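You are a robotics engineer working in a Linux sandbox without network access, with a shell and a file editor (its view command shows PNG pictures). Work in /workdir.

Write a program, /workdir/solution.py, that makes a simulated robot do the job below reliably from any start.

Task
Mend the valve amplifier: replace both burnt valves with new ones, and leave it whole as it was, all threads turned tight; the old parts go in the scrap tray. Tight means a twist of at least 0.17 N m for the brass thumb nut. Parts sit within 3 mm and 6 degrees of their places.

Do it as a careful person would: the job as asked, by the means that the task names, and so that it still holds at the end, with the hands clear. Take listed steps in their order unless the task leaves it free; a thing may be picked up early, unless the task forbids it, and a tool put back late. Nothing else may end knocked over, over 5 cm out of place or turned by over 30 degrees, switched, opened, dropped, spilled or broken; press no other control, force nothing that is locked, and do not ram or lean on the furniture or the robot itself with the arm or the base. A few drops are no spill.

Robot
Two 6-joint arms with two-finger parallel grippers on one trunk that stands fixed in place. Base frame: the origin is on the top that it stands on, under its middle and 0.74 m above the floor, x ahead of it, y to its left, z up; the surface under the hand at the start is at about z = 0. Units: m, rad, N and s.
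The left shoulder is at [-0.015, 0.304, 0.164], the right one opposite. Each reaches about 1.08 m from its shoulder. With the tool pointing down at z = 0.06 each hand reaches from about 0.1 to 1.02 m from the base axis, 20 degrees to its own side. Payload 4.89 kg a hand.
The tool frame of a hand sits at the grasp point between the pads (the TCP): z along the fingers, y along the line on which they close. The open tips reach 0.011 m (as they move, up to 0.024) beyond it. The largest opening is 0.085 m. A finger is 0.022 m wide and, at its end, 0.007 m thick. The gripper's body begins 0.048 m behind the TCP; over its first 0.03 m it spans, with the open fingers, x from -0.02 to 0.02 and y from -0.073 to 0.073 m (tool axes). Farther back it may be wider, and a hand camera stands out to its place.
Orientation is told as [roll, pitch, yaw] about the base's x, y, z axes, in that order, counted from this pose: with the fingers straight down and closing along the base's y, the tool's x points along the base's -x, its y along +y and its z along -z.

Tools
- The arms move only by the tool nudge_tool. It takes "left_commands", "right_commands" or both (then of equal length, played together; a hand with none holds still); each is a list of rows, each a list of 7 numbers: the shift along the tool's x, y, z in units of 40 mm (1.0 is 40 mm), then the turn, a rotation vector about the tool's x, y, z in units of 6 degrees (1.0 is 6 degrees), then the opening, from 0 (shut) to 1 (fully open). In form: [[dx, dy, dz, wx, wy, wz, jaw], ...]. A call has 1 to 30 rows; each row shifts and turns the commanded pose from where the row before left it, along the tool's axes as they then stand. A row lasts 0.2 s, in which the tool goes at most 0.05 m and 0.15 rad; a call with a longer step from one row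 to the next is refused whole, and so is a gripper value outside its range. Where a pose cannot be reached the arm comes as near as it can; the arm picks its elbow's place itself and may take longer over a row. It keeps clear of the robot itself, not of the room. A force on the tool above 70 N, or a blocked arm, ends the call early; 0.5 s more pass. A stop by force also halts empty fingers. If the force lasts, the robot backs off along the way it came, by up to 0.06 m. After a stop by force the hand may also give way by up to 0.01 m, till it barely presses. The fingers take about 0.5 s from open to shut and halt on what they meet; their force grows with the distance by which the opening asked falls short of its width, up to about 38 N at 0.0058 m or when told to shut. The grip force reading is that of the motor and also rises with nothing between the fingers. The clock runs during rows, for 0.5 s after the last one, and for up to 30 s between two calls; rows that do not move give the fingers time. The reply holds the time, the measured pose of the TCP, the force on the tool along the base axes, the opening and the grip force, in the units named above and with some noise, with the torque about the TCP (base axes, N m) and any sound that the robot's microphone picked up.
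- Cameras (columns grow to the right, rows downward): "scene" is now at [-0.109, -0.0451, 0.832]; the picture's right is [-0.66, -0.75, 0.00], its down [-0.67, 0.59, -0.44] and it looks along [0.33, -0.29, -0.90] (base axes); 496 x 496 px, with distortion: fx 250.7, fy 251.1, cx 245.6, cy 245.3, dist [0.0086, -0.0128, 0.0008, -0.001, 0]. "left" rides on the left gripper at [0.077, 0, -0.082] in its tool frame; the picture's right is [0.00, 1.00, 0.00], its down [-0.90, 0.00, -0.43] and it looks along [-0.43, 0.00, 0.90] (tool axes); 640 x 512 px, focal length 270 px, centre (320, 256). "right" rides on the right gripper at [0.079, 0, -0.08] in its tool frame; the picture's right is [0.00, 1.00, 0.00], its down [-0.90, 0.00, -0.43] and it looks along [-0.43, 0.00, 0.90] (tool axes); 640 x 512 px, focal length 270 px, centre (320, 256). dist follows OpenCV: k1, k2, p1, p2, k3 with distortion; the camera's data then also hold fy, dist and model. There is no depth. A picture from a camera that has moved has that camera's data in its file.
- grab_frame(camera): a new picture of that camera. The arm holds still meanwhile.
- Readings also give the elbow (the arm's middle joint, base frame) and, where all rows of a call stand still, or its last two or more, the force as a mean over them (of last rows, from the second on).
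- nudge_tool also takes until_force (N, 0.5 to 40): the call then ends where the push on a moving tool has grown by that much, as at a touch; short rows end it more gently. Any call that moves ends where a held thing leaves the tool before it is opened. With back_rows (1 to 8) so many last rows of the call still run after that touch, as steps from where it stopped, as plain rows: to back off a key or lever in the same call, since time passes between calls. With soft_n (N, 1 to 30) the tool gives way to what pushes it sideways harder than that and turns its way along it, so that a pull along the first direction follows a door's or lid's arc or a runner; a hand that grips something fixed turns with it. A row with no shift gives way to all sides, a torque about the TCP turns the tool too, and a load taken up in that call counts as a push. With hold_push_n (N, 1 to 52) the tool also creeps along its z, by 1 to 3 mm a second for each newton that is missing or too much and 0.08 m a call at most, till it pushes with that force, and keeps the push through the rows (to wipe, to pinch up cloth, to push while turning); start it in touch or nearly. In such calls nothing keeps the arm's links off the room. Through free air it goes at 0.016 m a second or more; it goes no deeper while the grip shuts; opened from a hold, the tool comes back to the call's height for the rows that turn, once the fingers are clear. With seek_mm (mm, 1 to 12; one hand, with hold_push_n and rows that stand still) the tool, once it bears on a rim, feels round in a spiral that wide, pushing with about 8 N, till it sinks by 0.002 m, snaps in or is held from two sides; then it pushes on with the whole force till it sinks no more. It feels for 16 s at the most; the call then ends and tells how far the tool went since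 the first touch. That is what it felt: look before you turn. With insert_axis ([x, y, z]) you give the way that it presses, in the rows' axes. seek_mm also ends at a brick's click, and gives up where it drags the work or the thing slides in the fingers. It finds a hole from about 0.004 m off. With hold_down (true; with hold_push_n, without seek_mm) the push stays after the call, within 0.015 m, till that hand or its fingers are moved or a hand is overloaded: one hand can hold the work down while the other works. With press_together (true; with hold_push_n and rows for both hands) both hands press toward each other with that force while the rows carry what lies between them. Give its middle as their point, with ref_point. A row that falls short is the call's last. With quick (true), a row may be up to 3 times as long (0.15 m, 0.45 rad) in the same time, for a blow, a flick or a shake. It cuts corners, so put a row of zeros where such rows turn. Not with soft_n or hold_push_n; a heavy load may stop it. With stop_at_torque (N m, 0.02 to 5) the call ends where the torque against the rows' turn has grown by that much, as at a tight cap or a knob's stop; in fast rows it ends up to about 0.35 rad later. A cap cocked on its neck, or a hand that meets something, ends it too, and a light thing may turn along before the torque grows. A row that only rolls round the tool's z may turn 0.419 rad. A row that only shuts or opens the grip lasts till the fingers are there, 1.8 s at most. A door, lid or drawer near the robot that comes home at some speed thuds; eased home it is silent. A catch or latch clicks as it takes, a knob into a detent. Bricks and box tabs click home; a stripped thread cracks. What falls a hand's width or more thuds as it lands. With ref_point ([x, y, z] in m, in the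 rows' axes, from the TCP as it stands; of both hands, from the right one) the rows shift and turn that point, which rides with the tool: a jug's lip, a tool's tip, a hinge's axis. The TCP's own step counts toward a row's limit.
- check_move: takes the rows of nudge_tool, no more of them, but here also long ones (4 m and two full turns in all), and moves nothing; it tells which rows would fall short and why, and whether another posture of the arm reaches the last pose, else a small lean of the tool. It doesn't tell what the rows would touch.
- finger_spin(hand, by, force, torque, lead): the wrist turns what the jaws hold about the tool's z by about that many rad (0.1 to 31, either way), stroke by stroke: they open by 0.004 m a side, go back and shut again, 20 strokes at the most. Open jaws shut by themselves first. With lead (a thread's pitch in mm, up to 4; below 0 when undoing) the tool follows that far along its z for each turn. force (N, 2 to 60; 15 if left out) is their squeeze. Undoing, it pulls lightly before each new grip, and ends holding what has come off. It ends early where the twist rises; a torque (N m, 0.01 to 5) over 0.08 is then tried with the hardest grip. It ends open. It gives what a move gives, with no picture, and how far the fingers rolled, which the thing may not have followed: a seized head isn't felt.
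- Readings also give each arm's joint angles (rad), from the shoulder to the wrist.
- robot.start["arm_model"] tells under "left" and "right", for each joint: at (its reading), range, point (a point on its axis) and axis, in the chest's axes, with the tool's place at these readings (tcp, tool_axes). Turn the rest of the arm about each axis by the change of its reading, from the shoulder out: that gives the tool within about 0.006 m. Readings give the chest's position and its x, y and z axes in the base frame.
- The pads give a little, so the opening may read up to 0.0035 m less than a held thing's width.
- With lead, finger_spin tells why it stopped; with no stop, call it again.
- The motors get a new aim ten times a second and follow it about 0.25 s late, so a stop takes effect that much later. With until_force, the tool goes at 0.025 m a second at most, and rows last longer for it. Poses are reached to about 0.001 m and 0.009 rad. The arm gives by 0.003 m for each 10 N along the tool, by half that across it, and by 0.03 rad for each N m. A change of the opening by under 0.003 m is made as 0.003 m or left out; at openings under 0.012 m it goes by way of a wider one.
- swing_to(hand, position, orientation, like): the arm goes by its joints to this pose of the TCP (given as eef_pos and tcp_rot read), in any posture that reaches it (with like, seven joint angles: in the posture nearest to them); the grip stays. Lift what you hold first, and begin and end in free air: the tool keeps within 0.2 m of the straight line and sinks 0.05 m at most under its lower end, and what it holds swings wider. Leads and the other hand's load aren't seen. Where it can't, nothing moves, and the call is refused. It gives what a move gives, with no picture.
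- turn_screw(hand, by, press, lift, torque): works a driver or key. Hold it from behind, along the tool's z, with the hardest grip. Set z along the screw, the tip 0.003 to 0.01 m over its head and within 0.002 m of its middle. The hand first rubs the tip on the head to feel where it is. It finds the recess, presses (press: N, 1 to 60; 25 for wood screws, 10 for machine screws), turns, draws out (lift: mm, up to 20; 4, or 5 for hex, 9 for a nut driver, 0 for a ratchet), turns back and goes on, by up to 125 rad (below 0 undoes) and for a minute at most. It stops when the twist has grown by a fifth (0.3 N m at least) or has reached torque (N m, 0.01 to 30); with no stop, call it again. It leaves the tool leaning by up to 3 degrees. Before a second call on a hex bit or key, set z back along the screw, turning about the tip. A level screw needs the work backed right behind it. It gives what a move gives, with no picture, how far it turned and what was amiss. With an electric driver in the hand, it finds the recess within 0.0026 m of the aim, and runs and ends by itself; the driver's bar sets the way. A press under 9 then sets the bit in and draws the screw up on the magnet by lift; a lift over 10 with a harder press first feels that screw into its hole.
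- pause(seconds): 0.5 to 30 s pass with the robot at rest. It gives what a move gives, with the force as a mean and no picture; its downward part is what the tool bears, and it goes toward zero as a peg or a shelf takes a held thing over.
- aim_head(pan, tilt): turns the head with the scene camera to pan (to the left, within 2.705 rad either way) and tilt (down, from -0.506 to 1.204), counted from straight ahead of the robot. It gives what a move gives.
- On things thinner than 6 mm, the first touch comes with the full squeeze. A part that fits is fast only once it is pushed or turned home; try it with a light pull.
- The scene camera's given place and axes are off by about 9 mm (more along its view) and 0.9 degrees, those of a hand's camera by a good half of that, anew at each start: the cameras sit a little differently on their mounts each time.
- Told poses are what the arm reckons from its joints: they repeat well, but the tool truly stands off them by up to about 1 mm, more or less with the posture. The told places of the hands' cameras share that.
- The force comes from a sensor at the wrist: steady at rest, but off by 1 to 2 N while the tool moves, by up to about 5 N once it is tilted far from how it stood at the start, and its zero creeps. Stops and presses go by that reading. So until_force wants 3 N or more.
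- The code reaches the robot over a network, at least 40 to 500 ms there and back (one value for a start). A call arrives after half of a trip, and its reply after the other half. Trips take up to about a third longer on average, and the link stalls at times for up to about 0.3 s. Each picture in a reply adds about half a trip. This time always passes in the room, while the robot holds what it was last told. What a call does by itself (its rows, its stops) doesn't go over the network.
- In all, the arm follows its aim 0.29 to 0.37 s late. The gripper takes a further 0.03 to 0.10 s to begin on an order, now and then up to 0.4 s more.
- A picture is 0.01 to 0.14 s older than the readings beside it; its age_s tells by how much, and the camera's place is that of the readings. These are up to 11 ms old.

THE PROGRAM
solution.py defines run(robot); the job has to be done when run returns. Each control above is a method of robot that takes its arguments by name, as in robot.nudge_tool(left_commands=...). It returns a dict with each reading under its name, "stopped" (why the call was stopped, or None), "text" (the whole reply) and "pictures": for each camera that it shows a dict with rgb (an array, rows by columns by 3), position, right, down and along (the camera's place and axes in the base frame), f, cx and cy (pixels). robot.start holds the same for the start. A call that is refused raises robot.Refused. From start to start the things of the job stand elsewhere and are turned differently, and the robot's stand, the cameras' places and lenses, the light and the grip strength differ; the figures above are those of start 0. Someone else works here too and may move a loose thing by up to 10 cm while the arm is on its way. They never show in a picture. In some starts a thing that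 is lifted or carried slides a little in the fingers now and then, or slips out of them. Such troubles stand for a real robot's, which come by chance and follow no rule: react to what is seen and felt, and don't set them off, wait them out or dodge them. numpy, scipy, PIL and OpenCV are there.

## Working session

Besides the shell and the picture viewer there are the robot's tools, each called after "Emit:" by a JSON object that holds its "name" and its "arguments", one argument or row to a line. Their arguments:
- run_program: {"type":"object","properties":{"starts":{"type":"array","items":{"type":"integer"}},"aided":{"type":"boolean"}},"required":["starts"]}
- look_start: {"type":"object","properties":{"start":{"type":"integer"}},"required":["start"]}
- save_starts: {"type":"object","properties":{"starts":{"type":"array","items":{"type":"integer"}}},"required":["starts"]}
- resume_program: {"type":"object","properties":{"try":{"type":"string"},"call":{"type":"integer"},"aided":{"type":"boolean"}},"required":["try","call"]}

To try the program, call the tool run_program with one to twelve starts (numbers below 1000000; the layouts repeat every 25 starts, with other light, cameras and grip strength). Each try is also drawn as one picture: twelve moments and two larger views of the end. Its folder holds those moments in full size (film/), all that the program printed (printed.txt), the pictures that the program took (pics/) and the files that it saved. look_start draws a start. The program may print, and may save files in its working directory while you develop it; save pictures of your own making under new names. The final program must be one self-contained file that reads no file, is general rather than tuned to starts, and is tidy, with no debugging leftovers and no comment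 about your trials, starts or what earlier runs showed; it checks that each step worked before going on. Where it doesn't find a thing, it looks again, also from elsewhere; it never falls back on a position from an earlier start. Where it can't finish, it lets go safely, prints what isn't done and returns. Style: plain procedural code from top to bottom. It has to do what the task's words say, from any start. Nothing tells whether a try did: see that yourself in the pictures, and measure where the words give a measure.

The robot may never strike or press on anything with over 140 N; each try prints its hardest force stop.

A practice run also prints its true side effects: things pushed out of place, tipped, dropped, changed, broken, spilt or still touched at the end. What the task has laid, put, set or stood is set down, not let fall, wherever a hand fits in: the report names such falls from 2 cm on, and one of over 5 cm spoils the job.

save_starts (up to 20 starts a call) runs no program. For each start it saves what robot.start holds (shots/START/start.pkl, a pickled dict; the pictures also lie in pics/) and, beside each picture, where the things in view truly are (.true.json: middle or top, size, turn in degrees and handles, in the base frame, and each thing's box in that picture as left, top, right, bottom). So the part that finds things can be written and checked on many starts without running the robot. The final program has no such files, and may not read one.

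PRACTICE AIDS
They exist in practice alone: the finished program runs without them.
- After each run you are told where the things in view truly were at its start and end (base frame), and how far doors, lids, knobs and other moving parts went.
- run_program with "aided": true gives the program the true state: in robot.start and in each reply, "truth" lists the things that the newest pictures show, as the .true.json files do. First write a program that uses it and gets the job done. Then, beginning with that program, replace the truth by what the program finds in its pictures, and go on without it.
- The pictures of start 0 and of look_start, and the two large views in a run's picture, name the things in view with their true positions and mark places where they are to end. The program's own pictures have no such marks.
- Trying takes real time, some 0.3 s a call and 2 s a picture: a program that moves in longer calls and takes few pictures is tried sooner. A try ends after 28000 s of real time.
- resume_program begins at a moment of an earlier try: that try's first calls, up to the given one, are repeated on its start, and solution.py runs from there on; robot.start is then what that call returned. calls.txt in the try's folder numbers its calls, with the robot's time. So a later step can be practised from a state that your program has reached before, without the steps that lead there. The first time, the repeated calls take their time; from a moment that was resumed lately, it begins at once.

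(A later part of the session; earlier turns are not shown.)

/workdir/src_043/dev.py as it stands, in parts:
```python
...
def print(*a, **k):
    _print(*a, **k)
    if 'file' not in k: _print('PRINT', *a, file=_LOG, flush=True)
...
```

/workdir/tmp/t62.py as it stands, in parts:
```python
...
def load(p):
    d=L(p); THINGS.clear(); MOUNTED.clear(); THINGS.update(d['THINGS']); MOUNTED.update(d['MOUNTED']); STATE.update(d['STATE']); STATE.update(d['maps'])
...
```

```bash
cd /workdir && cat src/h_job.py
```

```text
# ---------------------------------------------------------------- the steps of the job

def room_in_dragging(place, grip):
    """The room that the arm has in holding the amplifier when that stands at this frame."""
    before = place_of("amplifier")
    put("amplifier", place)
    room = room_at(place @ grip, 0.08, ("amplifier",))
    put("amplifier", before)
    return room


def transformer_grips(goal):
    """The grips by which the amplifier can be slid to a frame; first those that pull it and need least torque."""
    place = place_of("amplifier")
    step = inverse(place) @ goal
    along, across, _ = apply(step, (0, 0.035, 0)) - (0, 0.035, 0)
    sides = sorted((0.065, -0.065), key=lambda x: abs(0.012 * yaw_of(step) - x * across + 0.054 * along) - 0.7 * x * along)
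    shares = (0, 0.5, 1 + 0.004 / max(apart(place, goal)[0], 0.02))
    for x, lean, turn in product(sides, (0, 0.2, -0.2, 0.4, -0.4, -0.6), (-np.pi / 2, np.pi / 2)):
        grip = from_above(x, 0.089, 0.098, turn, lean)
        if all(room_in_dragging(between(place, goal, share), grip) > 0.002 for share in shares):
            yield grip


def hover_at_transformer(goal):
    """Bring the open hand over a transformer; returns the grip, or None where it cannot get there."""
    return next((grip for grip in transformer_grips(goal) if travel(backed(place_of("amplifier") @ grip, HOVER), 0.08)), None)


def pull_amplifier(goal):
    """Take the amplifier by a transformer and slide it toward a frame; False where the hand cannot get at it."""
    grip, _ = approach("amplifier", lambda: hover_at_transformer(goal))
    if grip is None:
        return False
    before = place_of("amplifier")
    if reach_in(before @ grip) and set_jaws(0) > 0.06:
        slide(between(before, goal, 1 + ARM_GIVE / max(apart(before @ grip, goal @ grip)[0], 0.008)) @ grip, 0.004)
        after = measured() @ inverse(grip)
        put("amplifier", flat(*after[:2, 3], 0, yaw_of(after)))
    set_jaws(0.085)
    slide(backed(STATE["tool"], HOVER), 0.012)
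    if not locate("amplifier", look()):
        find("amplifier")
    STATE["way home"] = inverse(place_of("amplifier")) @ before @ STATE["way home"]
    note_vacated(before, AMPLIFIER["boxes"])
    return True


def drag_amplifier(goals):
    """Slide the amplifier to the first of these frames that the hand can take it to. Returns whether it was moved."""
    goal = next((goal for goal in some_of(goals) if next(transformer_grips(goal), None) is not None), None)
    pulls = 0
    while goal is not None and pulls < 3 and np.any(np.greater(apart(place_of("amplifier"), goal), (0.005, 0.05))):
        if not pull_amplifier(goal):
            break
        pulls += 1
    return pulls > 0


def amplifier_places(around, xs, ys, turns):
    """The frames, so far from a given one, to which the amplifier can slide over free bench, and the room around them."""
    place = place_of("amplifier")
    rim = rectangle(-0.12, 0.12, -0.055, 0.12, 0.02, LIGHTER, 0.012)[:, :3]
    goals = np.array([flat(x, y) @ rolled(around, turn) for x, y, turn in product(xs, ys, turns)])
    own, start = ("amplifier", *MOUNTED), apply(place, rim)
    ends = rim @ goals[:, :3, :3].transpose(0, 2, 1) + goals[:, None, :3, 3]
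    room = np.minimum(room_distance(ends, own), room_distance((start + ends) / 2, own))
    free = np.all(room >= np.minimum(room_distance(start, own), 0.006) - 0.001, axis=1)
    return goals[free], np.minimum(room[free].min(1), 0.014)


def effort(place, goals):
    """How far it is from a frame to each of these, turning included."""
    return np.array([np.dot(apart(place, goal), (1, 0.15)) for goal in goals])


def swept_by(tool, gap):
    """The low balls (x, y, z, radius) of arm and hand at a frame, and of the shoulder on its way there."""
    joints = np.array([joints_for(pose) for pose in (tool, backed(tool, HOVER))])
    turning = [[heading, *joints[1, 1:]] for heading in np.arange(joints[:, 0].min(), 0.8, 0.08)]
    tools, arm, radii, link = arm_balls(np.vstack([joints, *turning]))
    hand = hand_balls(gap)
    balls = [np.c_[arm[i, link >= 1], radii[link >= 1]] for i in (0, 1)] + [np.c_[apply(tools[0], hand[:, :3]), hand[:, 3]]]
    balls = np.vstack(balls + [np.c_[centres[link == 1], radii[link == 1]] for centres in arm[2:]])
    return balls[balls[:, 2] - balls[:, 3] < 0.19]


def nut_room(place):
    """The room that the fingers have for turning the nuts, with the amplifier at this frame."""
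    return min(np.linalg.norm((place @ SEATS[nut])[:2, 3] - FOOT) for nut in NUTS) - SPIN_RADIUS


def make_room(names):
    """Slide the amplifier by the least that lets the arm, whose shoulder swings out low, get at its nuts and these things.

    Returns whether it was moved.
    """
    place, boxes = place_of("amplifier"), model_of("amplifier")["boxes"]
    for name in ("amplifier", *MOUNTED):
        del THINGS[name]
    needs = [[swept_by(place_of(name) @ grip["tool"], grip["gap"]) for grip in islice(some_of(usable_grips(name)), 0, 12, 2)]
             if name in THINGS else [swept_by(from_above(0.26, min(place[1, 3] - 0.27, -0.55), 0.25), 0.085)] for name in names]
    put("amplifier", place)
    goals, leeway = amplifier_places(place, np.arange(-0.04, 0.1, 0.005), np.arange(-0.08, 0.14, 0.005), (-0.24, -0.12, 0, 0.12, 0.24))
    room = np.minimum(np.array([nut_room(goal) for goal in goals]) + 0.005, 0.015)
    for ways in filter(None, needs):
        ways = [balls[box_distance(balls[:, :3], place, boxes) - balls[:, 3] < 0.12] for balls in ways]
        spans = [box_distance((balls[:, :3] - goals[:, None, :3, 3]) @ goals[:, :3, :3], np.eye(4), boxes) - balls[:, 3] for balls in ways]
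        room = np.minimum(room, np.max([span.min(1, initial=1) for span in spans], axis=0))
    return drag_amplifier(goals[np.argsort(0.15 * effort(place, goals) - 0.4 * leeway - room)])


def can_take(name):
    if name not in THINGS:
        return False
    start, place = joints_for(STATE["tool"]), place_of(name)
    return any(room_at(place @ grip["tool"], grip["gap"], (name,)) > 0.001
               and find_path(start, joints_for(backed(place @ grip["tool"], HOVER)), grip["gap"])
               for grip in islice(some_of(usable_grips(name)), 0, 8, 3))


def fetch(name, height):
    """Take a part from the bench in a handy way. Where it lies awkwardly, make room or lay it elsewhere first."""
    if holding() != name and name not in MOUNTED and not can_take(name):
        make_room([name])
    for _ in range(3):
        take(name, height)
        if STATE["handy"]:
            return
        set_aside(name, height)
    raise Trouble(f"the {name} cannot be taken in a handy way")


def find_tray():
    for side in (1, -1):
        survey(side)
        if "tray" in THINGS:
            return
    raise Trouble("the scrap tray is not to be found")


def clear_way_to_spares():
    """Look for the new valves, and make room for the arm to get at them."""
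    find_spares(survey(-1))
    for _ in range(2):
        if (nut_room(place_of("amplifier")) < -0.002 or not all(map(can_take, SPARES))) and make_room(SPARES):
            find_spares(survey(-1))


def find_missing_spares():
    """With the cage off, the arm gets to where it could not look before."""
    for side in (-1, 1):
        if not all(name in THINGS for name in SPARES):
            find_spares(survey(side))
    if not all(name in THINGS for name in SPARES):
        raise Trouble("a new valve is not to be found")


def keep_room_for(name):
    """Keep a place on the bench free for a big part."""
    for spot in free_spots(name)[:1]:
        THINGS["room for the " + name] = (spot, [kind_of(name)["boxes"][0] * [1, 1, 0] + [[0, 0, 0], [0, 0, 0.012]]])


def spin(**how):
    STATE["reply"] = STATE["robot"].finger_spin(hand="right", **how)
    STATE["tool"], STATE["gap"] = measured(), NUT["width"] + 0.016
    return STATE["reply"]["stopped"] or ""


def unscrew(name):
    """Turn a nut off its stud and lift it."""
    close_in(name)
    for _ in range(6):
        stopped = spin(by=-31.0, lead=-1.0)
        if stopped:
            break
    if "come off" not in stopped:
        set_jaws(STATE["gap"])
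        rise(HOVER)
        raise Trouble(f"the {name} did not come off ({stopped})")
    STATE["gap"] = 0
    hold(name, inverse(from_above(0, 0, NUT["grip"])))
    STATE["handy"] = True
    rise(0.03, 0.006)
    check_hold()


def undo_nut(name):
    if is_seated(name):
        unscrew(name)
    set_aside(name, 0.04)


def turn_over(name):
    """Turn the held nut over on the bench: take it at a slant, stand it on its rim and tip it on."""
    slanted = from_above(0, 0, 0.0065, 0, 0.7) @ frame((-0.004, 0, -0.022))
    tool = set_down(name, [[slanted]]) @ slanted
    if not travel(backed(tool, HOVER)) or not reach_in(tool):
        raise Trouble(f"the hand cannot get at the {name}")
    set_jaws(0)
    hold(name, inverse(slanted))
    STATE["handy"] = False
    rise(0.05, 0.008)
    pushes = [from_above(-0.026, 0, 0.043, turn) for turn in (0, np.pi)]
    spot = set_down(name, [pushes], frame((-0.0065, 0, 0.0125), (0, np.pi / 2, 0)))
    STATE["fallen"] = name
    for tool in spot @ pushes:
        if travel(backed(tool, HOVER), 0) and reach_in(tool):
            slide(shifted(tool, 0.03 * spot[:3, 0]), 0.003, until_force=5)
            break
    rise(HOVER)


def tighten_nut(name):
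    """Set a nut on its stud and turn it down till it is tight. One that turns without end is upside down."""
    if is_seated(name):
        close_in(name)
    else:
        fetch(name, 0.05)
        turns = [rolled(SEATS[name], turn) for turn in np.arange(12) * np.pi / 6]
        seat_on(min(turns, key=lambda seat: wrist_turn(tool_for(place_of("amplifier") @ seat))), 0.04, 0.012, 0.0087)
        STATE["held"], STATE["turned"], MOUNTED[name] = None, 0.0, SEATS[name]
        put(name, place_of("amplifier") @ SEATS[name])
    for _ in range(6):
        stopped = spin(by=31.0, lead=1.0, torque=0.25)
        STATE["turned"] += abs(STATE["reply"].get("fingers rolled", 0))
        if stopped:
            break
        x, y, z = place_of(name)[:3, 3] + UP * 0.001 * max(THREAD_TURNS - STATE["turned"] / (2 * np.pi), 0)
        set_jaws(STATE["gap"])
        settle(from_above(x, y, z + NUT["grip"], yaw_of(STATE["tool"] @ DOWN)))
    set_jaws(STATE["gap"])
    rise(HOVER, 0.012)
    if not stopped:
        unscrew(name)
        turn_over(name)
    if "rose to the torque" not in stopped:
        raise Trouble(f"the {name} did not get tight ({stopped or 'it was upside down'})")
    if STATE["turned"] < 0.7 * 2 * np.pi * THREAD_TURNS:
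        unscrew(name)
        raise Trouble(f"the {name} went tight too early")


def refit(name, clear, first):
    """Put the bar or the cage back over the studs."""
    fetch(name, clear if name in MOUNTED else 0.05)
    seat_on(SEATS[name], clear, first, 0.003)
    mount(name, SEATS[name])


def burnt_valves():
    """The two valves in the amplifier that have white tops."""
    names = [f"valve {i}" for i in range(len(SOCKETS))]
    for view in views_of(apply(place_of("amplifier"), (0, 0, 0.14)), 0.12):
        tops = [apply(place_of(name), circle(0, 0, 0.079, 0.006, LIGHTER, 16)[:, :3]) for name in names]
        if locate("amplifier", view) and in_sight(view, np.array(tops), []).all():
            light = [np.percentile(sample(view["rgb"], project(view, top))[:, 2], 25) for top in tops]
            order = np.argsort(light)
            if light[order[1]] > 1.6 * light[order[0]]:
                return [names[i] for i in sorted(order[1:])]
    raise Trouble("the burnt valves cannot be told from the good one")


def scrap_places():
    """Frames in the tray for a valve, lying or nearly so, best first: to one side, and away from the other one."""
    places = []
    for x, y, yaw in product(np.linspace(-0.024, 0.024, 5), np.linspace(-0.04, 0.04, 7), np.arange(24) * np.pi / 12):
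        spot = flat(x, y, 0.004, yaw)
        spare = np.min([0.051, 0.071] - np.abs(apply(spot, corners(box(-0.041, 0.041, -0.012, 0.012, 0, 0)))[:, :2]))
        axis = apply(spot, np.linspace((-0.03, 0, 0), (0.03, 0, 0), 5))
        away = np.linalg.norm(axis[:, None, :2] - STATE["scrap"], axis=2).min()
        for tilt in (0,) if is_crosswise() else (0.35, 0.55, 0.75):
            pose = spot @ frame((-0.027, 0, 0), (0, -tilt, 0)) @ frame((0.027, 0, 0)) @ VALVE["rest"]
            if spare > 0.002:
                places.append((min(spare, 0.006) + min(away, 0.04) - 0.015 * tilt, pose))
    return [pose for _, pose in sorted(places, key=lambda item: -item[0])]


def bring_to_tray():
    """Carry the held valve over a free place in the tray; returns that place in the tray's frame."""
    places = (pose for pose in scrap_places() if room_at(tool_for(place_of("tray") @ pose), 0.045) > 0.003)
    for pose in islice(places, 12):
        if carry(shifted(place_of("tray") @ pose, 0.05 * UP)):
            return pose
    raise Trouble("the hand cannot get at the tray")


def scrap(name):
    """Pull a burnt valve and lay it in the tray."""
    if holding() or not is_in_tray(name):
        take(name, 0.125 if name in MOUNTED else 0.06)
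        if not is_crosswise():
            hold(name, inverse(from_above(0, 0, VALVE["grip"])))
        pose, _ = approach("tray", bring_to_tray)
        place = place_of("tray") @ pose
        slide(tool_for(shifted(place, 0.045 * UP)))
        if lower(place, 0.004) > 0.035:
            rise(HOVER)
            raise Trouble("the valve does not go down into the tray")
        release(place)
        if not locate("tray", look()):
            find("tray")
        if not is_in_tray(name):
            STATE["fallen"] = name
            raise Trouble("the tray was not under the valve any more")
    STATE["scrap"] = apply(inverse(place_of("tray")) @ THINGS.pop(name)[0], np.linspace(0.01 * UP, 0.07 * UP, 5))[:, :2]


def place_left_arm(joints, gap):
    """Swing the left arm to a posture, with the right hand up over its own side of the bench, out of the way."""
    if np.abs(np.delete(STATE["reply"]["left_joint angles"], 2) - joints).max() < 0.03:
        return
    if "amplifier" in THINGS and not any(travel(from_above(x, y, 0.36)) for x, y in STANDS):
        raise Trouble("the right hand cannot make way")
    swing_left(joints, gap)


def fold_left_arm():
    """Stand the left arm upright over its own foot, where it is out of the way."""
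    place_left_arm([0.6, 0.0, 0.45, 0.45, np.pi / 2, STATE["reply"]["left_joint angles"][6]], 0.085)


def bring_left_arm():
    mirror = np.diag([1, -1, 1, 1])
    place_left_arm(joints_for(mirror @ backed(rolled(MEETING, np.pi / 2), 0.08) @ mirror), 0.05)
    check_hold()


def hand_over(name):
    """Give the valve to the left hand, which takes it by its base."""
    meeting, turns = (rolled(MEETING, np.pi / 2), (-2.2, -2.5, -1.9)) if is_crosswise() else (MEETING, (0, 0.3, -0.3))
    if not is_crosswise():
        hold(name, inverse(from_above(0, 0, VALVE["grip"])))
    slide_left(backed(meeting, 0.08), 0.05)
    place = next(filter(carry, [rolled(meeting @ IN_LEFT_HAND, turn) for turn in turns]), None)
    if place is None:
        raise Trouble("the hands cannot meet")
    measure_held(look())
    settle(tool_for(place))
    check_hold()
    slide_left(meeting, 0.05)
    play_left([meeting] * 2, 0)
    if abs(STATE["reply"]["left_finger_gap"] - 0.031) > 0.004:
        play_left([meeting] * 2, 0.05)
        slide_left(backed(meeting, 0.08), 0.05)
        raise Trouble("the left hand did not close on the valve")
    STATE["left holds"] = name
    release(measured("left") @ IN_LEFT_HAND)
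    slide(backed(STATE["tool"], 0.05))


def see_pins(name):
    """Have the left hand show the valve's pins; returns the valve's frame in that hand's."""
    slide_left(rolled(MEETING, 2.9), 0)
    put(name, measured("left") @ IN_LEFT_HAND)
    for back in (0.018, 0.035):
        if travel(rolled(place_of(name), np.pi) @ frame((-0.077, 0, -back))):
            place = measure_pins(place_of(name), look())
            if place is not None:
                return inverse(measured("left")) @ rolled(place, np.pi)
    raise Trouble("the valve's pins are not to be seen")


def take_back(name):
    """Have the left hand turn the valve upright, and take it by its top, knowing how its pins stand."""
    in_left = see_pins(name)
    slide_left(MEETING, 0)
    put(name, measured("left") @ in_left)
    grip = from_above(0, 0, VALVE["grip"], -np.copysign(FLATS, wrapped(yaw_of(place_of(name)) - yaw_of(MEETING @ IN_LEFT_HAND))))
    if not travel(backed(place_of(name) @ grip, 0.045), 0.045):
        raise Trouble("the hands cannot meet")
    measure(name, look(), place_of(name), freedom=(0.003, 0.003, 0.002, 0, 0, 0))
    if not reach_in(place_of(name) @ grip) or abs(set_jaws(0) - VALVE["width"]) > 0.004:
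        set_jaws(0.045)
        rise(HOVER)
        raise Trouble("the jaws did not close on the valve's top")
    hold(name, inverse(grip))
    STATE["left holds"], STATE["pins known"] = None, True
    play_left([MEETING] * 2, 0.05)
    slide_left(backed(MEETING, 0.08), 0.05)
    check_hold()


def push_home(seat):
    """Push the held valve into a socket, trying it a little turned and shifted, till it snaps in."""
    for x, turn in product((0, 0.0015, -0.0015), (0, 0.06, -0.06, 0.12, -0.12, 0.19, -0.19)):
        line_up(shifted(seat, (0, 0.033, 0)), 0.09)
        place = place_of("amplifier") @ seat @ flat(x, 0, 0, turn)
        slide(tool_for(shifted(place, UP * 0.09)))
        settle(tool_for(shifted(place, UP * 0.022)))
        check_hold()
        rise(-0.03, 0.0011, until_force=26)
        check_hold()
        if "snap" in (STATE["reply"].get("heard") or ""):
            return
        rise(0.075, 0.008)
    raise Trouble("the valve does not snap into its socket")


def plug_in(name, socket):
    """Put a new valve into an empty socket."""
    if STATE["left holds"] is None and not (holding() and STATE["pins known"]):
        if holding() is None:
            fold_left_arm()
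        fetch(name, 0.125 if name in MOUNTED else 0.06)
        bring_left_arm()
        hand_over(name)
    if STATE["left holds"]:
        take_back(name)
    seat = min((rolled(SEATS[socket], turn) for turn in (0, np.pi)),
               key=lambda seat: wrist_turn(tool_for(place_of("amplifier") @ seat)))
    push_home(seat)
    mount(name, seat)


def note_fall(name, hand):
    x, y, z = measured(hand)[:3, 3]
    put(name, flat(x, y, np.clip(z - 0.1, 0, DECK)) @ kind_of(name)["rest"])
    STATE["fallen"] = name


def recover():
    """After a mishap: get the hand into free air, and find what has slipped out of a hand."""
    STATE["tool"] = measured()
    if holding() and has_slipped():
        note_fall(holding(), "right")
        STATE["held"] = None
    if STATE["left holds"] and STATE["reply"]["left_finger_gap"] < 0.02:
        note_fall(STATE["left holds"], "left")
        STATE["left holds"] = None
    if STATE["tool"][2, 3] < 0.25:
        rise(0.05, 0.012)
    if STATE["fallen"]:
        find_fallen(STATE["fallen"])
        STATE["fallen"] = None


def attempt(step, *what):
    """Do a step, and after a mishap go on with it from where things are."""
    for count in range(6):
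        try:
            if count:
                recover()
            return step(*what)
        except (Trouble, STATE["robot"].Refused) as trouble:
            print(f"{step.__name__}: {trouble}")
    raise Trouble(f"{step.__name__} failed again and again")


def let_go():
    """Set down what the hands hold, on a free place or else on whatever is under it."""
    try:
        if STATE["left holds"]:
            take_back(STATE["left holds"])
        if holding() and kind_of(holding()) is VALVE:
            scrap(holding())
        elif holding():
            set_aside(holding(), 0.05)
    except (Trouble, STATE["robot"].Refused):
        if holding():
            rise(0.03 - STATE["tool"][2, 3], 0.004, until_force=5)
            release(measured() @ STATE["held"]["grip"])


def get_ready():
    for hand in ("left", "right"):
        attempt(take_working_posture, hand)
    attempt(fold_left_arm)
    attempt(find_amplifier)
    attempt(find_tray)
    attempt(clear_way_to_spares)
    for name in ("cage", "bar"):
        keep_room_for(name)


def open_amplifier():
    for nut in NUTS:
        attempt(undo_nut, nut)
    attempt(set_aside, "cage", 0.13)
    attempt(set_aside, "bar", 0.05)


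def swap_valves():
    attempt(find_missing_spares)
    burnt = attempt(burnt_valves)
    for valve in burnt:
        attempt(scrap, valve)
    for spare, socket in zip(SPARES, burnt):
        attempt(plug_in, spare, socket)
    attempt(fold_left_arm)


def close_amplifier():
    attempt(refit, "bar", 0.06, 0.029)
    attempt(refit, "cage", 0.13, 0.0165)
    for nut in NUTS:
        attempt(tighten_nut, nut)


def slide_amplifier_back():
    steps = np.arange(-0.035, 0.036, 0.005)
    for _ in range(2):
        home = place_of("amplifier") @ STATE["way home"]
        if np.any(np.greater(apart(place_of("amplifier"), home), (0.035, 0.35))):
            goals, leeway = amplifier_places(home, steps, steps, (-0.1, 0, 0.1))
            attempt(drag_amplifier, goals[np.argsort(effort(home, goals) - leeway)][::4])
    if np.any(np.greater(apart(np.eye(4), STATE["way home"]), (0.045, 0.5))):
        raise Trouble("the amplifier does not go back to its place")


def draw_hand_back():
    rise(0.05)
    any(map(travel, sorted([from_above(0.3, y, 0.4) for y in (-0.3, -0.2, -0.1)], key=lambda tool: -room_at(tool, 0.085))))


def run(robot):
    STATE.update({"robot": robot, "reply": robot.start, "gap": 0.085, "fix": np.eye(4),
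                  "held": None, "left holds": None, "fallen": None, "turned": 0.0, "way home": np.eye(4),
                  "clutter": np.ones(GRID.shape[:2], np.float32), "vacated": False, "blocked": [], "scrap": np.zeros((1, 2))})
    STATE.update({"tool": measured(), "first view": view_of(robot.start["pictures"]["right"], True)})
    THINGS.update(trunk=TRUNK, neck=NECK)
    put_leaflet(0.435)
    to_do = [get_ready, open_amplifier, swap_valves, close_amplifier, slide_amplifier_back, draw_hand_back]
    try:
        while to_do:
            to_do[0]()
            to_do.pop(0)
        print("The amplifier is mended.")
    except Trouble as trouble:
        print(f"Stopped: {trouble}. Not done:", ", ".join(part.__name__.replace("_", " ") for part in to_do))
        let_go()
```

```bash
cd /workdir && ./build.sh src/dev.py && cat src/dev.py && cat tmp/lg.sh && (OMP_NUM_THREADS=1 timeout 200 python3 tmp/mock.py 7 2>&1 | tail -8)
```

```text
2121 solution.py


# ---------------------------------------------------------------- DEV ONLY
import pickle, time, sys, traceback
np.set_printoptions(precision=4, suppress=True, linewidth=250)
_LOG = open('log.txt', 'w'); _N = [0, 0]
def log(*a):
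    print(*a, file=_LOG, flush=True)
def brief(r, h='right'):
    ex = {k: v for k, v in r.items() if not k.startswith(('left', 'right', 'chest', 'head', 'stop')) and k not in ('text', 'pictures', 'truth', 'clock', 'arm_model') and v}
    return f"t={r['clock']:.1f} {h[0]} p={r[h+'_eef_pos']} rpy={r[h+'_tcp_rot']} F={r[h+'_contact_force']} gap={r[h+'_finger_gap']} {(r['stopped'] or '')[:200]} {ex or ''}"
def _stack():
    f = sys._getframe(2); names = []
    while f and f.f_code.co_name not in ('run', '_run', 'get_ready', 'open_amplifier', 'swap_valves', 'close_amplifier'):
        if not f.f_code.co_name.startswith(('<', '_', 'attempt', 'play')): names.append(f.f_code.co_name)
        f = f.f_back
    return '/'.join(names[::-1])
def _state():
    return {'THINGS': dict(THINGS), 'MOUNTED': dict(MOUNTED), 'STATE': {k: v for k, v in STATE.items() if k not in ('robot', 'reply', 'dev', 'first view', 'bench views', 'clutter', 'unsure')}}
class Spy:
    def __init__(s, robot):
        s.r = robot; s.start = robot.start; s.Refused = robot.Refused
    def __getattr__(s, name):
        def call(**k):
            _N[0] += 1; where = _stack()
            try: r = getattr(s.r, name)(**k)
            except s.Refused as e:
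                log(_N[0], where, name, 'REFUSED', e); raise
            odd = [l for l in r['text'].split('\n') if 'leant' in l or 'out of reach' in l or 'touch' in l and 'first touch' not in l and not l.startswith('stopped')]
            if odd and name != 'check_move': log('   ODD', odd); _print(_N[0], where, str(odd)[:170])
            if name == 'check_move':
                if 'short' in r['text']: log(_N[0], where, 'CHECK', r['text'][:200])
            elif name == 'grab_frame':
                _N[1] += 1; cam = k['camera']
                d = dict(r['pictures'][cam]); d['truth'] = r.get('truth'); d.update(_state()); d['where'] = where
                d['read'] = {a: v for a, v in STATE['reply'].items() if a not in ('pictures', 'text', 'truth')}
                pickle.dump(d, open(f'v{_N[1]:03d}_{cam}.pkl', 'wb')); log(_N[0], where, f'PICTURE v{_N[1]:03d}'); STATE['truth'] = r.get('truth')
            else:
                rows = k.get('right_commands') or k.get('left_commands') or []
                log(_N[0], where, name[:6], len(rows), {a: v for a, v in k.items() if 'commands' not in a} or '', brief(r, 'left' if 'left_commands' in k else 'right'))
                if r.get('heard') and r['heard'] not in ('pop', 'snap'): print(f"{_N[0]} {where} heard {r['heard']}"[:150])
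            pickle.dump({**_state(), 'maps': {k: STATE.get(k) for k in ('clutter', 'unsure')} if name == 'grab_frame' else None}, open(f's{_N[0]:03d}.pkl', 'wb')) if name == 'grab_frame' else None
            return r
        return call
_fit = fit
def fit(views, model, place, *a, **k):
    now, share = _fit(views, model, place, *a, **k); d = inverse(place) @ now
    log('     fit', _stack(), f'share {share:.2f} n {len(STATE["dev"][1]) if "dev" in STATE else 0} moved mm', (d[:3, 3] * 1e3).round(1), 'deg', np.degrees(turn_of(d)).round(1), 'at', now[:3, 3], round(np.degrees(yaw_of(now)), 1))
    return now, share
_matches = matches
def matches(name, *a, **k):
    m = _matches(name, *a, **k); log('     matches', name, [(round(float(s), 2), p[:2, 3].round(3).tolist()) for s, p in m]); return m
_attempt = attempt
def attempt(step, *what):
    log('==', step.__name__, str(what)[:40].replace('\n', ' '), 'cpu', round(time.process_time())); pickle.dump({**_state(), 'maps': {k: STATE.get(k) for k in ('clutter', 'unsure')}}, open(f'a{_N[0]:03d}.pkl', 'wb'))
    return _attempt(step, *what)
_recover = recover
def recover():
    log('== RECOVER'); _recover()
_print = print
def print(*a, **k):
    _print(*a, **k)
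    if 'file' not in k: _print('PRINT', *a, file=_LOG, flush=True)
_run = run
def run(robot):
    try: _run(Spy(robot))
    except Exception:
        log(traceback.format_exc()); print('EXC', traceback.format_exc().splitlines()[-1])
    log('END cpu', round(time.process_time()))
#!/bin/bash
# lg.sh run from-pattern nth [to-pattern]
f=runs/$1/log.txt
sed -n "$2,$3p" $f | sed -e 's/stopped in row \([0-9]*\) (right hand): the force on the tool changed by as much as was asked.*/TOUCH row \1/' -e 's/nudge_ //' -e "s/{'until_force': \([0-9.]*\)}/uf\1/" -e 's/ deg / /' -e 's/moved mm //' -e 's/  */ /g' | grep -v '/look [0-9]* t=' | cut -c1-${4:-260}
7
  can take [True, True]
  grip spare 1 AWKWARD 0.071 room 0.0035
The amplifier is mended.
  end home [0. 0.] 425 sim s 38 looks 16 cpu
```

Emit:
{"name": "run_program", "arguments": {
  "starts": [55,60,62,64],
  "aided": true
}}

```text
start 55: the program ran to its end; ended at 1452 s after 408 calls; force stops 0; side effects: none; picture: runs/047_start55/film.png
truly, at the start (base frame, m): valve amplifier middle [0.256, -0.613, 0.086], turned -48.0 degrees; valve cage middle [0.236, -0.631, 0.117], turned -48.0 degrees; valve middle [0.405, -0.847, 0.015], turned 169.0 degrees; valve middle [0.236, -0.631, 0.099], turned -48.0 degrees; valve middle [0.278, -0.916, 0.015], turned -116.0 degrees; brass thumb nut middle [0.184, -0.573, 0.165], turned -48.0 degrees; brass thumb nut middle [0.287, -0.69, 0.165], turned -48.0 degrees; burnt valve middle [0.206, -0.598, 0.099], turned -48.0 degrees; burnt valve middle [0.265, -0.664, 0.099], turned -48.0 degrees; scrap tray top [0.281, -0.325, 0.004], turned -83.0 degrees; tape machine leaflet middle [0.648, 0.16, 0.218], turned -90.0 degrees; empty gold reel middle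 [0.468, -0.102, 0.013], turned -90.0 degrees; guide roller middle [0.361, -0.05, 0.009], turned -90.0 degrees
truly, at the end (base frame, m): valve amplifier middle [0.256, -0.613, 0.086], turned -49.0 degrees; valve cage middle [0.236, -0.631, 0.117], turned -49.0 degrees; valve middle [0.264, -0.664, 0.099], turned 131.0 degrees; valve middle [0.235, -0.631, 0.099], turned -49.0 degrees; valve middle [0.206, -0.598, 0.099], turned 131.0 degrees; brass thumb nut middle [0.184, -0.572, 0.165], turned -101.0 degrees; brass thumb nut middle [0.287, -0.69, 0.165], turned -165.0 degrees; burnt valve middle [0.244, -0.338, 0.019], turned -144.0 degrees; burnt valve middle [0.303, -0.332, 0.019], turned 172.0 degrees; scrap tray top [0.281, -0.325, 0.004], turned -83.0 degrees; scrap tray middle [0.281, -0.325, 0.016], turned -83.0 degrees; tape machine knob middle [0.301, -0.185, 0.009], turned -90.0 degrees; reel platter middle [0.361, -0.185, 0.006], turned -90.0 degrees; roller cap middle [0.246, -0.17, 0.006], turned -90.0 degrees; tape machine knob middle [0.421, -0.215, 0.009], turned -90.0 degrees; pinch roller middle [0.301, -0.115, 0.009], turned -90.0 degrees
The amplifier is mended.

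start 60: the program ran to its end; ended at 1515 s after 435 calls; force stops 1, the hardest at 70 N; side effects: none; picture: runs/047_start60/film.png
truly, at the start (base frame, m): valve amplifier middle [0.235, -0.207, 0.086], turned -97.0 degrees; valve cage middle [0.208, -0.204, 0.117], turned -97.0 degrees; valve middle [0.343, -0.397, 0.015], turned 168.0 degrees; valve middle [0.426, -0.303, 0.015], turned 30.0 degrees; brass thumb nut middle [0.217, -0.126, 0.165], turned -97.0 degrees; brass thumb nut middle [0.198, -0.281, 0.165], turned -97.0 degrees; scrap tray top [0.388, 0.057, 0.004], turned -54.0 degrees; amplifier leaflet middle [0.585, -0.175, 0.233], turned -90.0 degrees; valve holder middle [0.252, -0.405, 0.011], turned -76.0 degrees
truly, at the end (base frame, m): valve amplifier middle [0.234, -0.208, 0.086], turned -97.0 degrees; valve cage middle [0.206, -0.204, 0.117], turned -97.0 degrees; valve middle [0.201, -0.248, 0.099], turned -97.0 degrees; valve middle [0.212, -0.161, 0.099], turned -97.0 degrees; brass thumb nut middle [0.216, -0.127, 0.165], turned -112.0 degrees; brass thumb nut middle [0.197, -0.282, 0.165], turned -127.0 degrees; burnt valve middle [0.349, 0.041, 0.019], turned 60.0 degrees; burnt valve middle [0.416, 0.06, 0.019], turned 8.0 degrees; scrap tray top [0.389, 0.056, 0.004], turned -54.0 degrees; amplifier leaflet middle [0.585, -0.175, 0.233], turned -90.0 degrees; scrap tray middle [0.389, 0.056, 0.016], turned -54.0 degrees
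refit: the bar has slipped out of the fingers
The amplifier is mended.

start 62: the program ran to its end; ended at 2143 s after 549 calls; force stops 0; side effects: none; picture: runs/047_start62/film.png
truly, at the start (base frame, m): valve amplifier middle [0.308, -0.175, 0.086], turned -108.0 degrees; valve cage middle [0.281, -0.166, 0.117], turned -108.0 degrees; valve middle [0.358, -0.48, 0.015], turned 76.0 degrees; valve middle [0.281, -0.166, 0.099], turned -108.0 degrees; valve middle [0.242, -0.353, 0.015], turned -36.0 degrees; brass thumb nut middle [0.305, -0.092, 0.165], turned -108.0 degrees; brass thumb nut middle [0.257, -0.24, 0.165], turned -108.0 degrees; burnt valve middle [0.295, -0.124, 0.099], turned -108.0 degrees; burnt valve middle [0.268, -0.208, 0.099], turned -108.0 degrees; scrap tray top [0.181, 0.064, 0.004], turned -103.0 degrees; amplifier leaflet middle [0.585, -0.175, 0.233], turned -90.0 degrees; white synth lead middle [0.439, -0.565, 0.002]; valve holder middle [0.296, -0.43, 0.011], turned -90.0 degrees; white mini plug middle [0.321, -0.545, 0.006], turned 90.0 degrees; white mini plug middle [0.321, -0.585, 0.006], turned 90.0 degrees; blue synth lead middle [0.439, -0.645, 0.002]
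truly, at the end (base frame, m): valve amplifier middle [0.307, -0.175, 0.086], turned -108.0 degrees; valve cage middle [0.28, -0.167, 0.117], turned -108.0 degrees; valve middle [0.267, -0.208, 0.099], turned -108.0 degrees; valve middle [0.28, -0.166, 0.099], turned -108.0 degrees; valve middle [0.294, -0.124, 0.099], turned -108.0 degrees; brass thumb nut middle [0.304, -0.092, 0.165], turned -89.0 degrees; brass thumb nut middle [0.256, -0.24, 0.165], turned 23.0 degrees; burnt valve middle [0.224, 0.071, 0.019], turned -21.0 degrees; burnt valve middle [0.17, 0.064, 0.019], turned -6.0 degrees; scrap tray top [0.183, 0.073, 0.004], turned -98.0 degrees; amplifier leaflet middle [0.585, -0.175, 0.233], turned -90.0 degrees; valve holder middle [0.296, -0.43, 0.011], turned -90.0 degrees
86 undo_nut/set_aside/set_down/carry/travel heard thud
undo_nut: a move through the air fell short (stopped in row 30 (right hand): the held thing left the tool; the commanded pose is now the measured one)
tighten_nut: the nut 0 did not get tight (it was upside down)
The amplifier is mended.

start 64: the program ran to its end; ended at 2050 s after 617 calls; force stops 0; side effects: none; picture: runs/047_start64/film.png
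truly, at the start (base frame, m): valve amplifier middle [0.354, -0.534, 0.086], turned -92.0 degrees; valve cage middle [0.326, -0.533, 0.117], turned -92.0 degrees; valve middle [0.151, -0.759, 0.015], turned -75.0 degrees; valve middle [0.328, -0.795, 0.015], turned -66.0 degrees; brass thumb nut middle [0.329, -0.456, 0.165], turned -92.0 degrees; brass thumb nut middle [0.323, -0.611, 0.165], turned -92.0 degrees; burnt valve middle [0.325, -0.577, 0.099], turned -92.0 degrees; scrap tray top [0.298, -0.283, 0.004], turned -90.0 degrees; blue mini plug middle [0.321, -0.925, 0.006], turned 90.0 degrees; white mini plug middle [0.321, -0.885, 0.006], turned 90.0 degrees; blue mini plug middle [0.321, -0.965, 0.006], turned 90.0 degrees; white mini plug middle [0.321, -0.845, 0.006], turned 90.0 degrees; green mini plug middle [0.321, -1.005, 0.006], turned 90.0 degrees; green mini plug middle [0.321, -1.045, 0.006], turned 90.0 degrees; valve holder middle [0.267, -0.724, 0.011], turned -92.0 degrees; tape machine leaflet middle [0.648, 0.26, 0.218], turned -90.0 degrees
truly, at the end (base frame, m): valve amplifier middle [0.353, -0.534, 0.086], turned -92.0 degrees; valve cage middle [0.326, -0.533, 0.117], turned -92.0 degrees; brass thumb nut middle [0.328, -0.455, 0.165], turned -98.0 degrees; brass thumb nut middle [0.322, -0.611, 0.165], turned -15.0 degrees; burnt valve middle [0.246, -0.284, 0.019], turned 11.0 degrees; burnt valve middle [0.306, -0.291, 0.019], turned -2.0 degrees; scrap tray top [0.298, -0.283, 0.004], turned -90.0 degrees; scrap tray middle [0.298, -0.283, 0.016], turned -90.0 degrees; amplifier leaflet middle [0.585, -0.475, 0.233], turned -90.0 degrees; tape machine knob middle [0.301, -0.085, 0.009], turned -90.0 degrees; tape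 machine knob middle [0.421, -0.115, 0.009], turned -90.0 degrees
undo_nut: the nut 0 has slipped out of the fingers
tighten_nut: a move through the air fell short (stopped in row 4 (right hand): the held thing left the tool; the commanded pose is now the measured one)
tighten_nut: the nut 1 did not get tight (it was upside down)
The amplifier is mended.
```

```bash
cd /workdir && grep -n "PRINT\|ODD\|CHECK\|RECOVER\|above 70\|limit" runs/047_start60/log.txt | cut -c1-250; grep -n "force" runs/047_start60/log.txt | grep -v "as much as was asked" | grep -v "until_force" | cut -c1-300 | head; for s in 62 64; do echo; grep -n "PRINT\|ODD\|CHECK\|RECOVER" runs/047_start$s/log.txt | cut -c1-200; done; tail -1 runs/047_start*/log.txt
```

```text
301:229 plug_in/fetch/take/set_jaws nudge_ 1  t=830.1 r p=[0.3464, -0.3935, 0.0408] rpy=[0.234, 0.0, 2.323] F=[1.8, 0.7, 3.0] gap=0.026 stopped in row 1 (right hand): the force on the tool passed its limit at 70 N (the readings are from after the sto
390:PRINT refit: the bar has slipped out of the fingers
391:== RECOVER
602:PRINT The amplifier is mended.
301:229 plug_in/fetch/take/set_jaws nudge_ 1  t=830.1 r p=[0.3464, -0.3935, 0.0408] rpy=[0.234, 0.0, 2.323] F=[1.8, 0.7, 3.0] gap=0.026 stopped in row 1 (right hand): the force on the tool passed its limit at 70 N (the readings are from after the stop); the commanded pose is now the measured one 

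113:PRINT 86 undo_nut/set_aside/set_down/carry/travel heard thud
114:PRINT undo_nut: a move through the air fell short (stopped in row 30 (right hand): the held thing left the tool; the commanded pose is now the measured one)
115:== RECOVER
638:PRINT tighten_nut: the nut 0 did not get tight (it was upside down)
639:== RECOVER
796:PRINT The amplifier is mended.

107:PRINT undo_nut: the nut 0 has slipped out of the fingers
108:== RECOVER
610:PRINT tighten_nut: a move through the air fell short (stopped in row 4 (right hand): the held thing left the tool; the commanded pose is now the measured one)
611:== RECOVER
826:PRINT tighten_nut: the nut 1 did not get tight (it was upside down)
827:== RECOVER
950:PRINT The amplifier is mended.tail: option used in invalid context -- 1
```

```bash
cd /workdir && bash tmp/lg.sh 047_start60 290 312 230; echo; bash tmp/lg.sh 047_start60 378 392 230
```

```text
226 plug_in/fetch/take/close_in/approach/look PICTURE v034
 matches spare 1 [(0.84, [0.332, -0.35]), (0.62, [0.343, -0.381])]
 fit plug_in/fetch/take/close_in/approach/locate/measure share 0.63 n 86 [-0. 1.4 2.1] [ 0.2 -0. -0. ] at [ 0.3427 -0.4375 0.0172] -89.2
 fit plug_in/fetch/take/close_in/approach/locate/measure share 0.51 n 86 [0. 2.8 4.1] [ 4.5 -0. -0. ] at [ 0.3515 -0.4359 0.0172] -75.1
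 fit plug_in/fetch/take/close_in/approach/locate/measure share 0.42 n 84 [ 0. 11.1 1.8] [ 8.1 -0. 0. ] at [ 0.3428 -0.3492 0.0173] 104.9
 matches holder [(0.79, [0.255, -0.388]), (0.78, [0.25, -0.427])]
 fit plug_in/fetch/take/close_in/locate/measure share 0.96 n 69 [-0.8 -0.6 0. ] [ 0. 0. -0.] at [ 0.2513 -0.4059 0. ] -75.7
 fit plug_in/fetch/take/close_in/locate/measure share 0.57 n 53 [ 1.7 -3.8 0. ] [0. 0. 2.7] at [ 0.2514 -0.3886 0. ] -104.5
 fit plug_in/fetch/take/close_in/locate/measure share 0.41 n 68 [-0.1 0.2 0. ] [ 0. 0. -6.] at [ 0.2503 -0.4271 0. ] -110.5
227 plug_in/fetch/take/close_in/reach_in/slide 1 t=825.5 r p=[0.3531, -0.3848, 0.0894] rpy=[0.22, 0.0, 2.328] F=[1.1, -0.8, 1.7] gap=0.072 
228 plug_in/fetch/take/close_in/reach_in/slide 12 uf6 t=828.9 r p=[0.3434, -0.3931, 0.0308] rpy=[0.22, 0.0, 2.328] F=[1.1, -1.0, 1.6] gap=0.072 
229 plug_in/fetch/take/set_jaws 1 t=830.1 r p=[0.3464, -0.3935, 0.0408] rpy=[0.234, 0.0, 2.323] F=[1.8, 0.7, 3.0] gap=0.026 stopped in row 1 (right hand): the force on the tool passed its limit at 70 N (the readings are from after
230 plug_in/fetch/take/rise/slide 7 t=832.4 r p=[0.3459, -0.3941, 0.0613] rpy=[0.23, -0.002, 2.323] F=[1.6, -0.6, 0.2] gap=0.0252 
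231 plug_in/fetch/take/rise/slide 4 t=834.1 r p=[0.3456, -0.3941, 0.1011] rpy=[0.23, -0.002, 2.323] F=[1.4, -0.8, -0.3] gap=0.0252 
233 plug_in/fetch/set_aside/set_down/carry/travel 30 t=841.8 r p=[0.3898, -0.2391, 0.0727] rpy=[-0.007, -0.014, -1.311] F=[1.2, 0.0, 0.6] gap=0.0252 
234 plug_in/fetch/set_aside/set_down/carry/travel 3 t=843.3 r p=[0.3903, -0.2255, 0.0711] rpy=[0.004, -0.002, -1.573] F=[1.0, -0.2, 0.5] gap=0.0252 
236 plug_in/fetch/set_aside/set_down/look PICTURE v035
 fit plug_in/fetch/set_aside/set_down/measure_held share 0.57 n 80 [11.5 -0.3 -6. ] [ 0.6 1.1 -0.3] at [ 0.3903 -0.1771 0.0458] 89.4
237 plug_in/fetch/set_aside/set_down/lower/rise/slide 5 uf6 t=847.1 r p=[0.3904, -0.2258, 0.0504] rpy=[0.005, -0.002, -1.571] F=[1.6, -0.3, 0.5] gap=0.0252 
238 plug_in/fetch/set_aside/set_down/lower/rise/slide 19 uf4 t=850.0 r p=[0.3904, -0.2255, 0.0425] rpy=[0.005, -0.002, -1.571] F=[1.4, -0.3, 2.0] gap=0.0252 TOUCH row 11
239 plug_in/fetch/set_aside/set_down/release/set_jaws 1 t=851.3 r p=[0.3904, -0.2255, 0.0424] rpy=[0.005, -0.002, -1.571] F=[1.0, -0.3, 1.5] gap=0.0447 
240 plug_in/fetch/set_aside/set_down/release/slide 6 t=853.4 r p=[0.3899, -0.2257, 0.1068] rpy=[0.005, -0.002, -1.571] F=[1.3, -0.2, 1.0] gap=0.0447 

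== refit ('bar', 0.06, 0.029) cpu 48
299 refit/fetch/take/close_in/approach/hover_at/travel 21 t=973.4 r p=[0.2609, 0.0047, 0.0908] rpy=[0.003, 0.005, 2.352] F=[1.1, -0.2, 1.0] gap=0.0359 
301 refit/fetch/take/close_in/approach/look PICTURE v042
 matches bar [(0.86, [0.259, 0.002])]
 fit refit/fetch/take/close_in/approach/locate/measure share 1.00 n 130 [-0.5 0. 0. ] [0. 0. 0.1] at [0.2603 0.0047 0. ] 135.1
 fit refit/fetch/take/close_in/approach/locate/measure share 1.00 n 130 [ 0.8 -3.2 0. ] [0. 0. 0.6] at [0.2603 0.0047 0. ] 135.1
302 refit/fetch/take/close_in/reach_in/slide 1 t=976.6 r p=[0.2602, 0.0046, 0.0863] rpy=[-0.003, -0.002, 2.359] F=[1.6, 0.4, 0.9] gap=0.0359 
303 refit/fetch/take/close_in/reach_in/slide 13 uf6 t=980.1 r p=[0.2601, 0.0045, 0.0258] rpy=[-0.003, -0.002, 2.359] F=[1.1, -0.4, 0.6] gap=0.0359 
304 refit/fetch/take/set_jaws 1 t=981.4 r p=[0.2601, 0.0045, 0.026] rpy=[-0.003, -0.002, 2.359] F=[1.7, -0.1, 1.2] gap=0.02 
305 refit/fetch/take/rise/slide 7 t=983.8 r p=[0.2603, 0.0049, 0.0464] rpy=[-0.003, -0.002, 2.359] F=[1.4, 0.3, -0.4] gap=0.02 
306 refit/fetch/take/rise/slide 3 t=985.4 r p=[0.2602, 0.0048, 0.0767] rpy=[-0.003, -0.002, 2.359] F=[1.2, 0.1, 0.4] gap=0.0 stopped in row 3 (right hand): the held thing left the tool; the commanded pose is now the measured one 
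PRINT refit: the bar has slipped out of the fingers
== RECOVER
307 recover/recover/rise/slide 5 t=987.3 r p=[0.26, 0.0044, 0.1267] rpy=[-0.003, -0.002, 2.359] F=[0.7, 0.1, 0.7] gap=0.0 
```

```bash
cd /workdir && cat tmp/base.py | head -60; python3 - <<'E'
import pickle,cv2,numpy as np
ims=[]
for n in (34,35):
    d=pickle.load(open(f'runs/047_start60/v{n:03d}_right.pkl','rb'))
    ims.append(d['rgb'][...,::-1])
    print([ (t.get('name'),np.round(t.get('centre',t.get('top')),4).tolist(),t.get('yaw'),t.get('tilt')) for t in d['truth'] if 'valve' in t.get('name','')])
cv2.imwrite('tmp/a.png',np.hstack(ims))
E
```

```text
import pickle,glob,os,sys,time
for f in ('a_head','b_arm','c_move','d_see','e_things','f_find','g_hand','h_job'):
    if os.path.exists(f'/workdir/src/{f}.py'): exec(open(f'/workdir/src/{f}.py').read())
np.set_printoptions(precision=4,suppress=True,linewidth=200)
STATE['fix']=np.eye(4); STATE['held']=None
def L(f): return pickle.load(open(f,'rb'))
def V(f):
    d=L(f); STATE['reply']=d['read']; v=view_of(d,'scene' not in f and 'left' not in f); v['truth']=d['truth']; v['name']=f; v['tool']=measured(); v['read']=d['read']; return v
def TR(s):
    T=[]
    for f in glob.glob(f'/workdir/sv/{s}/*.pkl'):
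        for t in L(f)['truth']:
            if 'centre' in t and not any(t['name']==o['name'] and np.linalg.norm(np.subtract(t['centre'],o['centre']))<.015 for o in T): T.append(t)
    return T
def amp_true(T):
    c=[t for t in T if t['name']=='valve cage'][0]; return flat(*c['centre'][:2],0,np.radians(c['yaw']))
def show(views,sc=1,crop=None,cols=2,out='tmp/a.png',dev=True):
    ims=[]; k=0; found,miss,trust=STATE['dev']
    for v in views:
        im=cv2.resize(np.uint8(v['rgb'][:,:,::-1]*(0.6+0.4*v['open'][...,None])),None,fx=sc,fy=sc,interpolation=cv2.INTER_CUBIC); k=0
        for w,pts,px,n,st in found:
            if w is v:
                for p,nn,m,t in zip(px,n,miss[k:],trust[k:]):
                    q=(p+nn*m+.5)*sc-.5; cv2.circle(im,tuple(int(round(a*16)) for a in q),16,(0,255,0) if abs(m)<1.3 and t>.1 else (0,0,255),-1,16,4)
            k+=len(pts)
        if crop: im=im[int(crop[1]*sc):int(crop[3]*sc),int(crop[0]*sc):int(crop[2]*sc)]
        ims.append(im)
    if out is None: return ims
    sheet(ims,cols,out)
def sheet(ims,cols,out='tmp/a.png'):
    H=max(i.shape[0] for i in ims); W=max(i.shape[1] for i in ims)
    ims=[cv2.copyMakeBorder(i,0,H-i.shape[0],0,W-i.shape[1],0) for i in ims]
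    while len(ims)%cols: ims.append(ims[0]*0)
    cv2.imwrite(out,np.vstack([np.hstack(ims[i:i+cols]) for i in range(0,len(ims),cols)]))
def W(run,n,cam='right'):
    """a view of a logged run, with the state as it was"""
    d=L(glob.glob(f'/workdir/runs/{run}/v{n:03d}_*.pkl')[0]); THINGS.clear(); THINGS.update(d['THINGS']); MOUNTED.clear(); MOUNTED.update(d['MOUNTED']); STATE.update(d['STATE'])
    return V(glob.glob(f'/workdir/runs/{run}/v{n:03d}_*.pkl')[0])
def zoom(v,point,s,out=360,gamma=1,pts=None,label=None):
    c=project(v,np.array(point,float)); k=out/(2*s); A=np.float32([[k,0,out/2-k*c[0]],[0,k,out/2-k*c[1]]])
    im=cv2.warpAffine(np.uint8(255*(v['rgb'][:,:,::-1]/255)**gamma),A,(out,out),flags=cv2.INTER_CUBIC)
    if pts is not None:
        for q in project(v,np.array(pts))@A[:,:2].T+A[:,2]: cv2.circle(im,tuple(int(round(a*16)) for a in q),14,(0,255,0),-1,16,4)
    if label: cv2.putText(im,str(label),(4,16),0,.5,(255,255,255),1)
    return im
def near(v,word,p):
    return min([t for t in v['truth'] if word in t['name'] and 'centre' in t and 'holder' not in t['name']],key=lambda t:np.linalg.norm(np.subtract(t['centre'],p)))
[('valve amplifier', [0.235, -0.207, 0.086], -97.0, 0), ('valve cage', [0.112, -0.083, 0.062], -105.0, 0), ('valve', [0.343, -0.397, 0.015], 168.0, 92), ('valve', [0.213, -0.161, 0.099], -97.0, 0), ('valve holder', [0.252, -0.405, 0.011], -76.0, 0)]
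[('valve amplifier', [0.235, -0.207, 0.086], -97.0, 0), ('valve cage', [0.112, -0.083, 0.062], -105.0, 0), ('valve', [0.39, -0.213, 0.044], -4.0, 93), ('valve', [0.213, -0.161, 0.099], -97.0, 0), ('valve holder', [0.263, -0.441, 0.011], -46.0, 0)]
```

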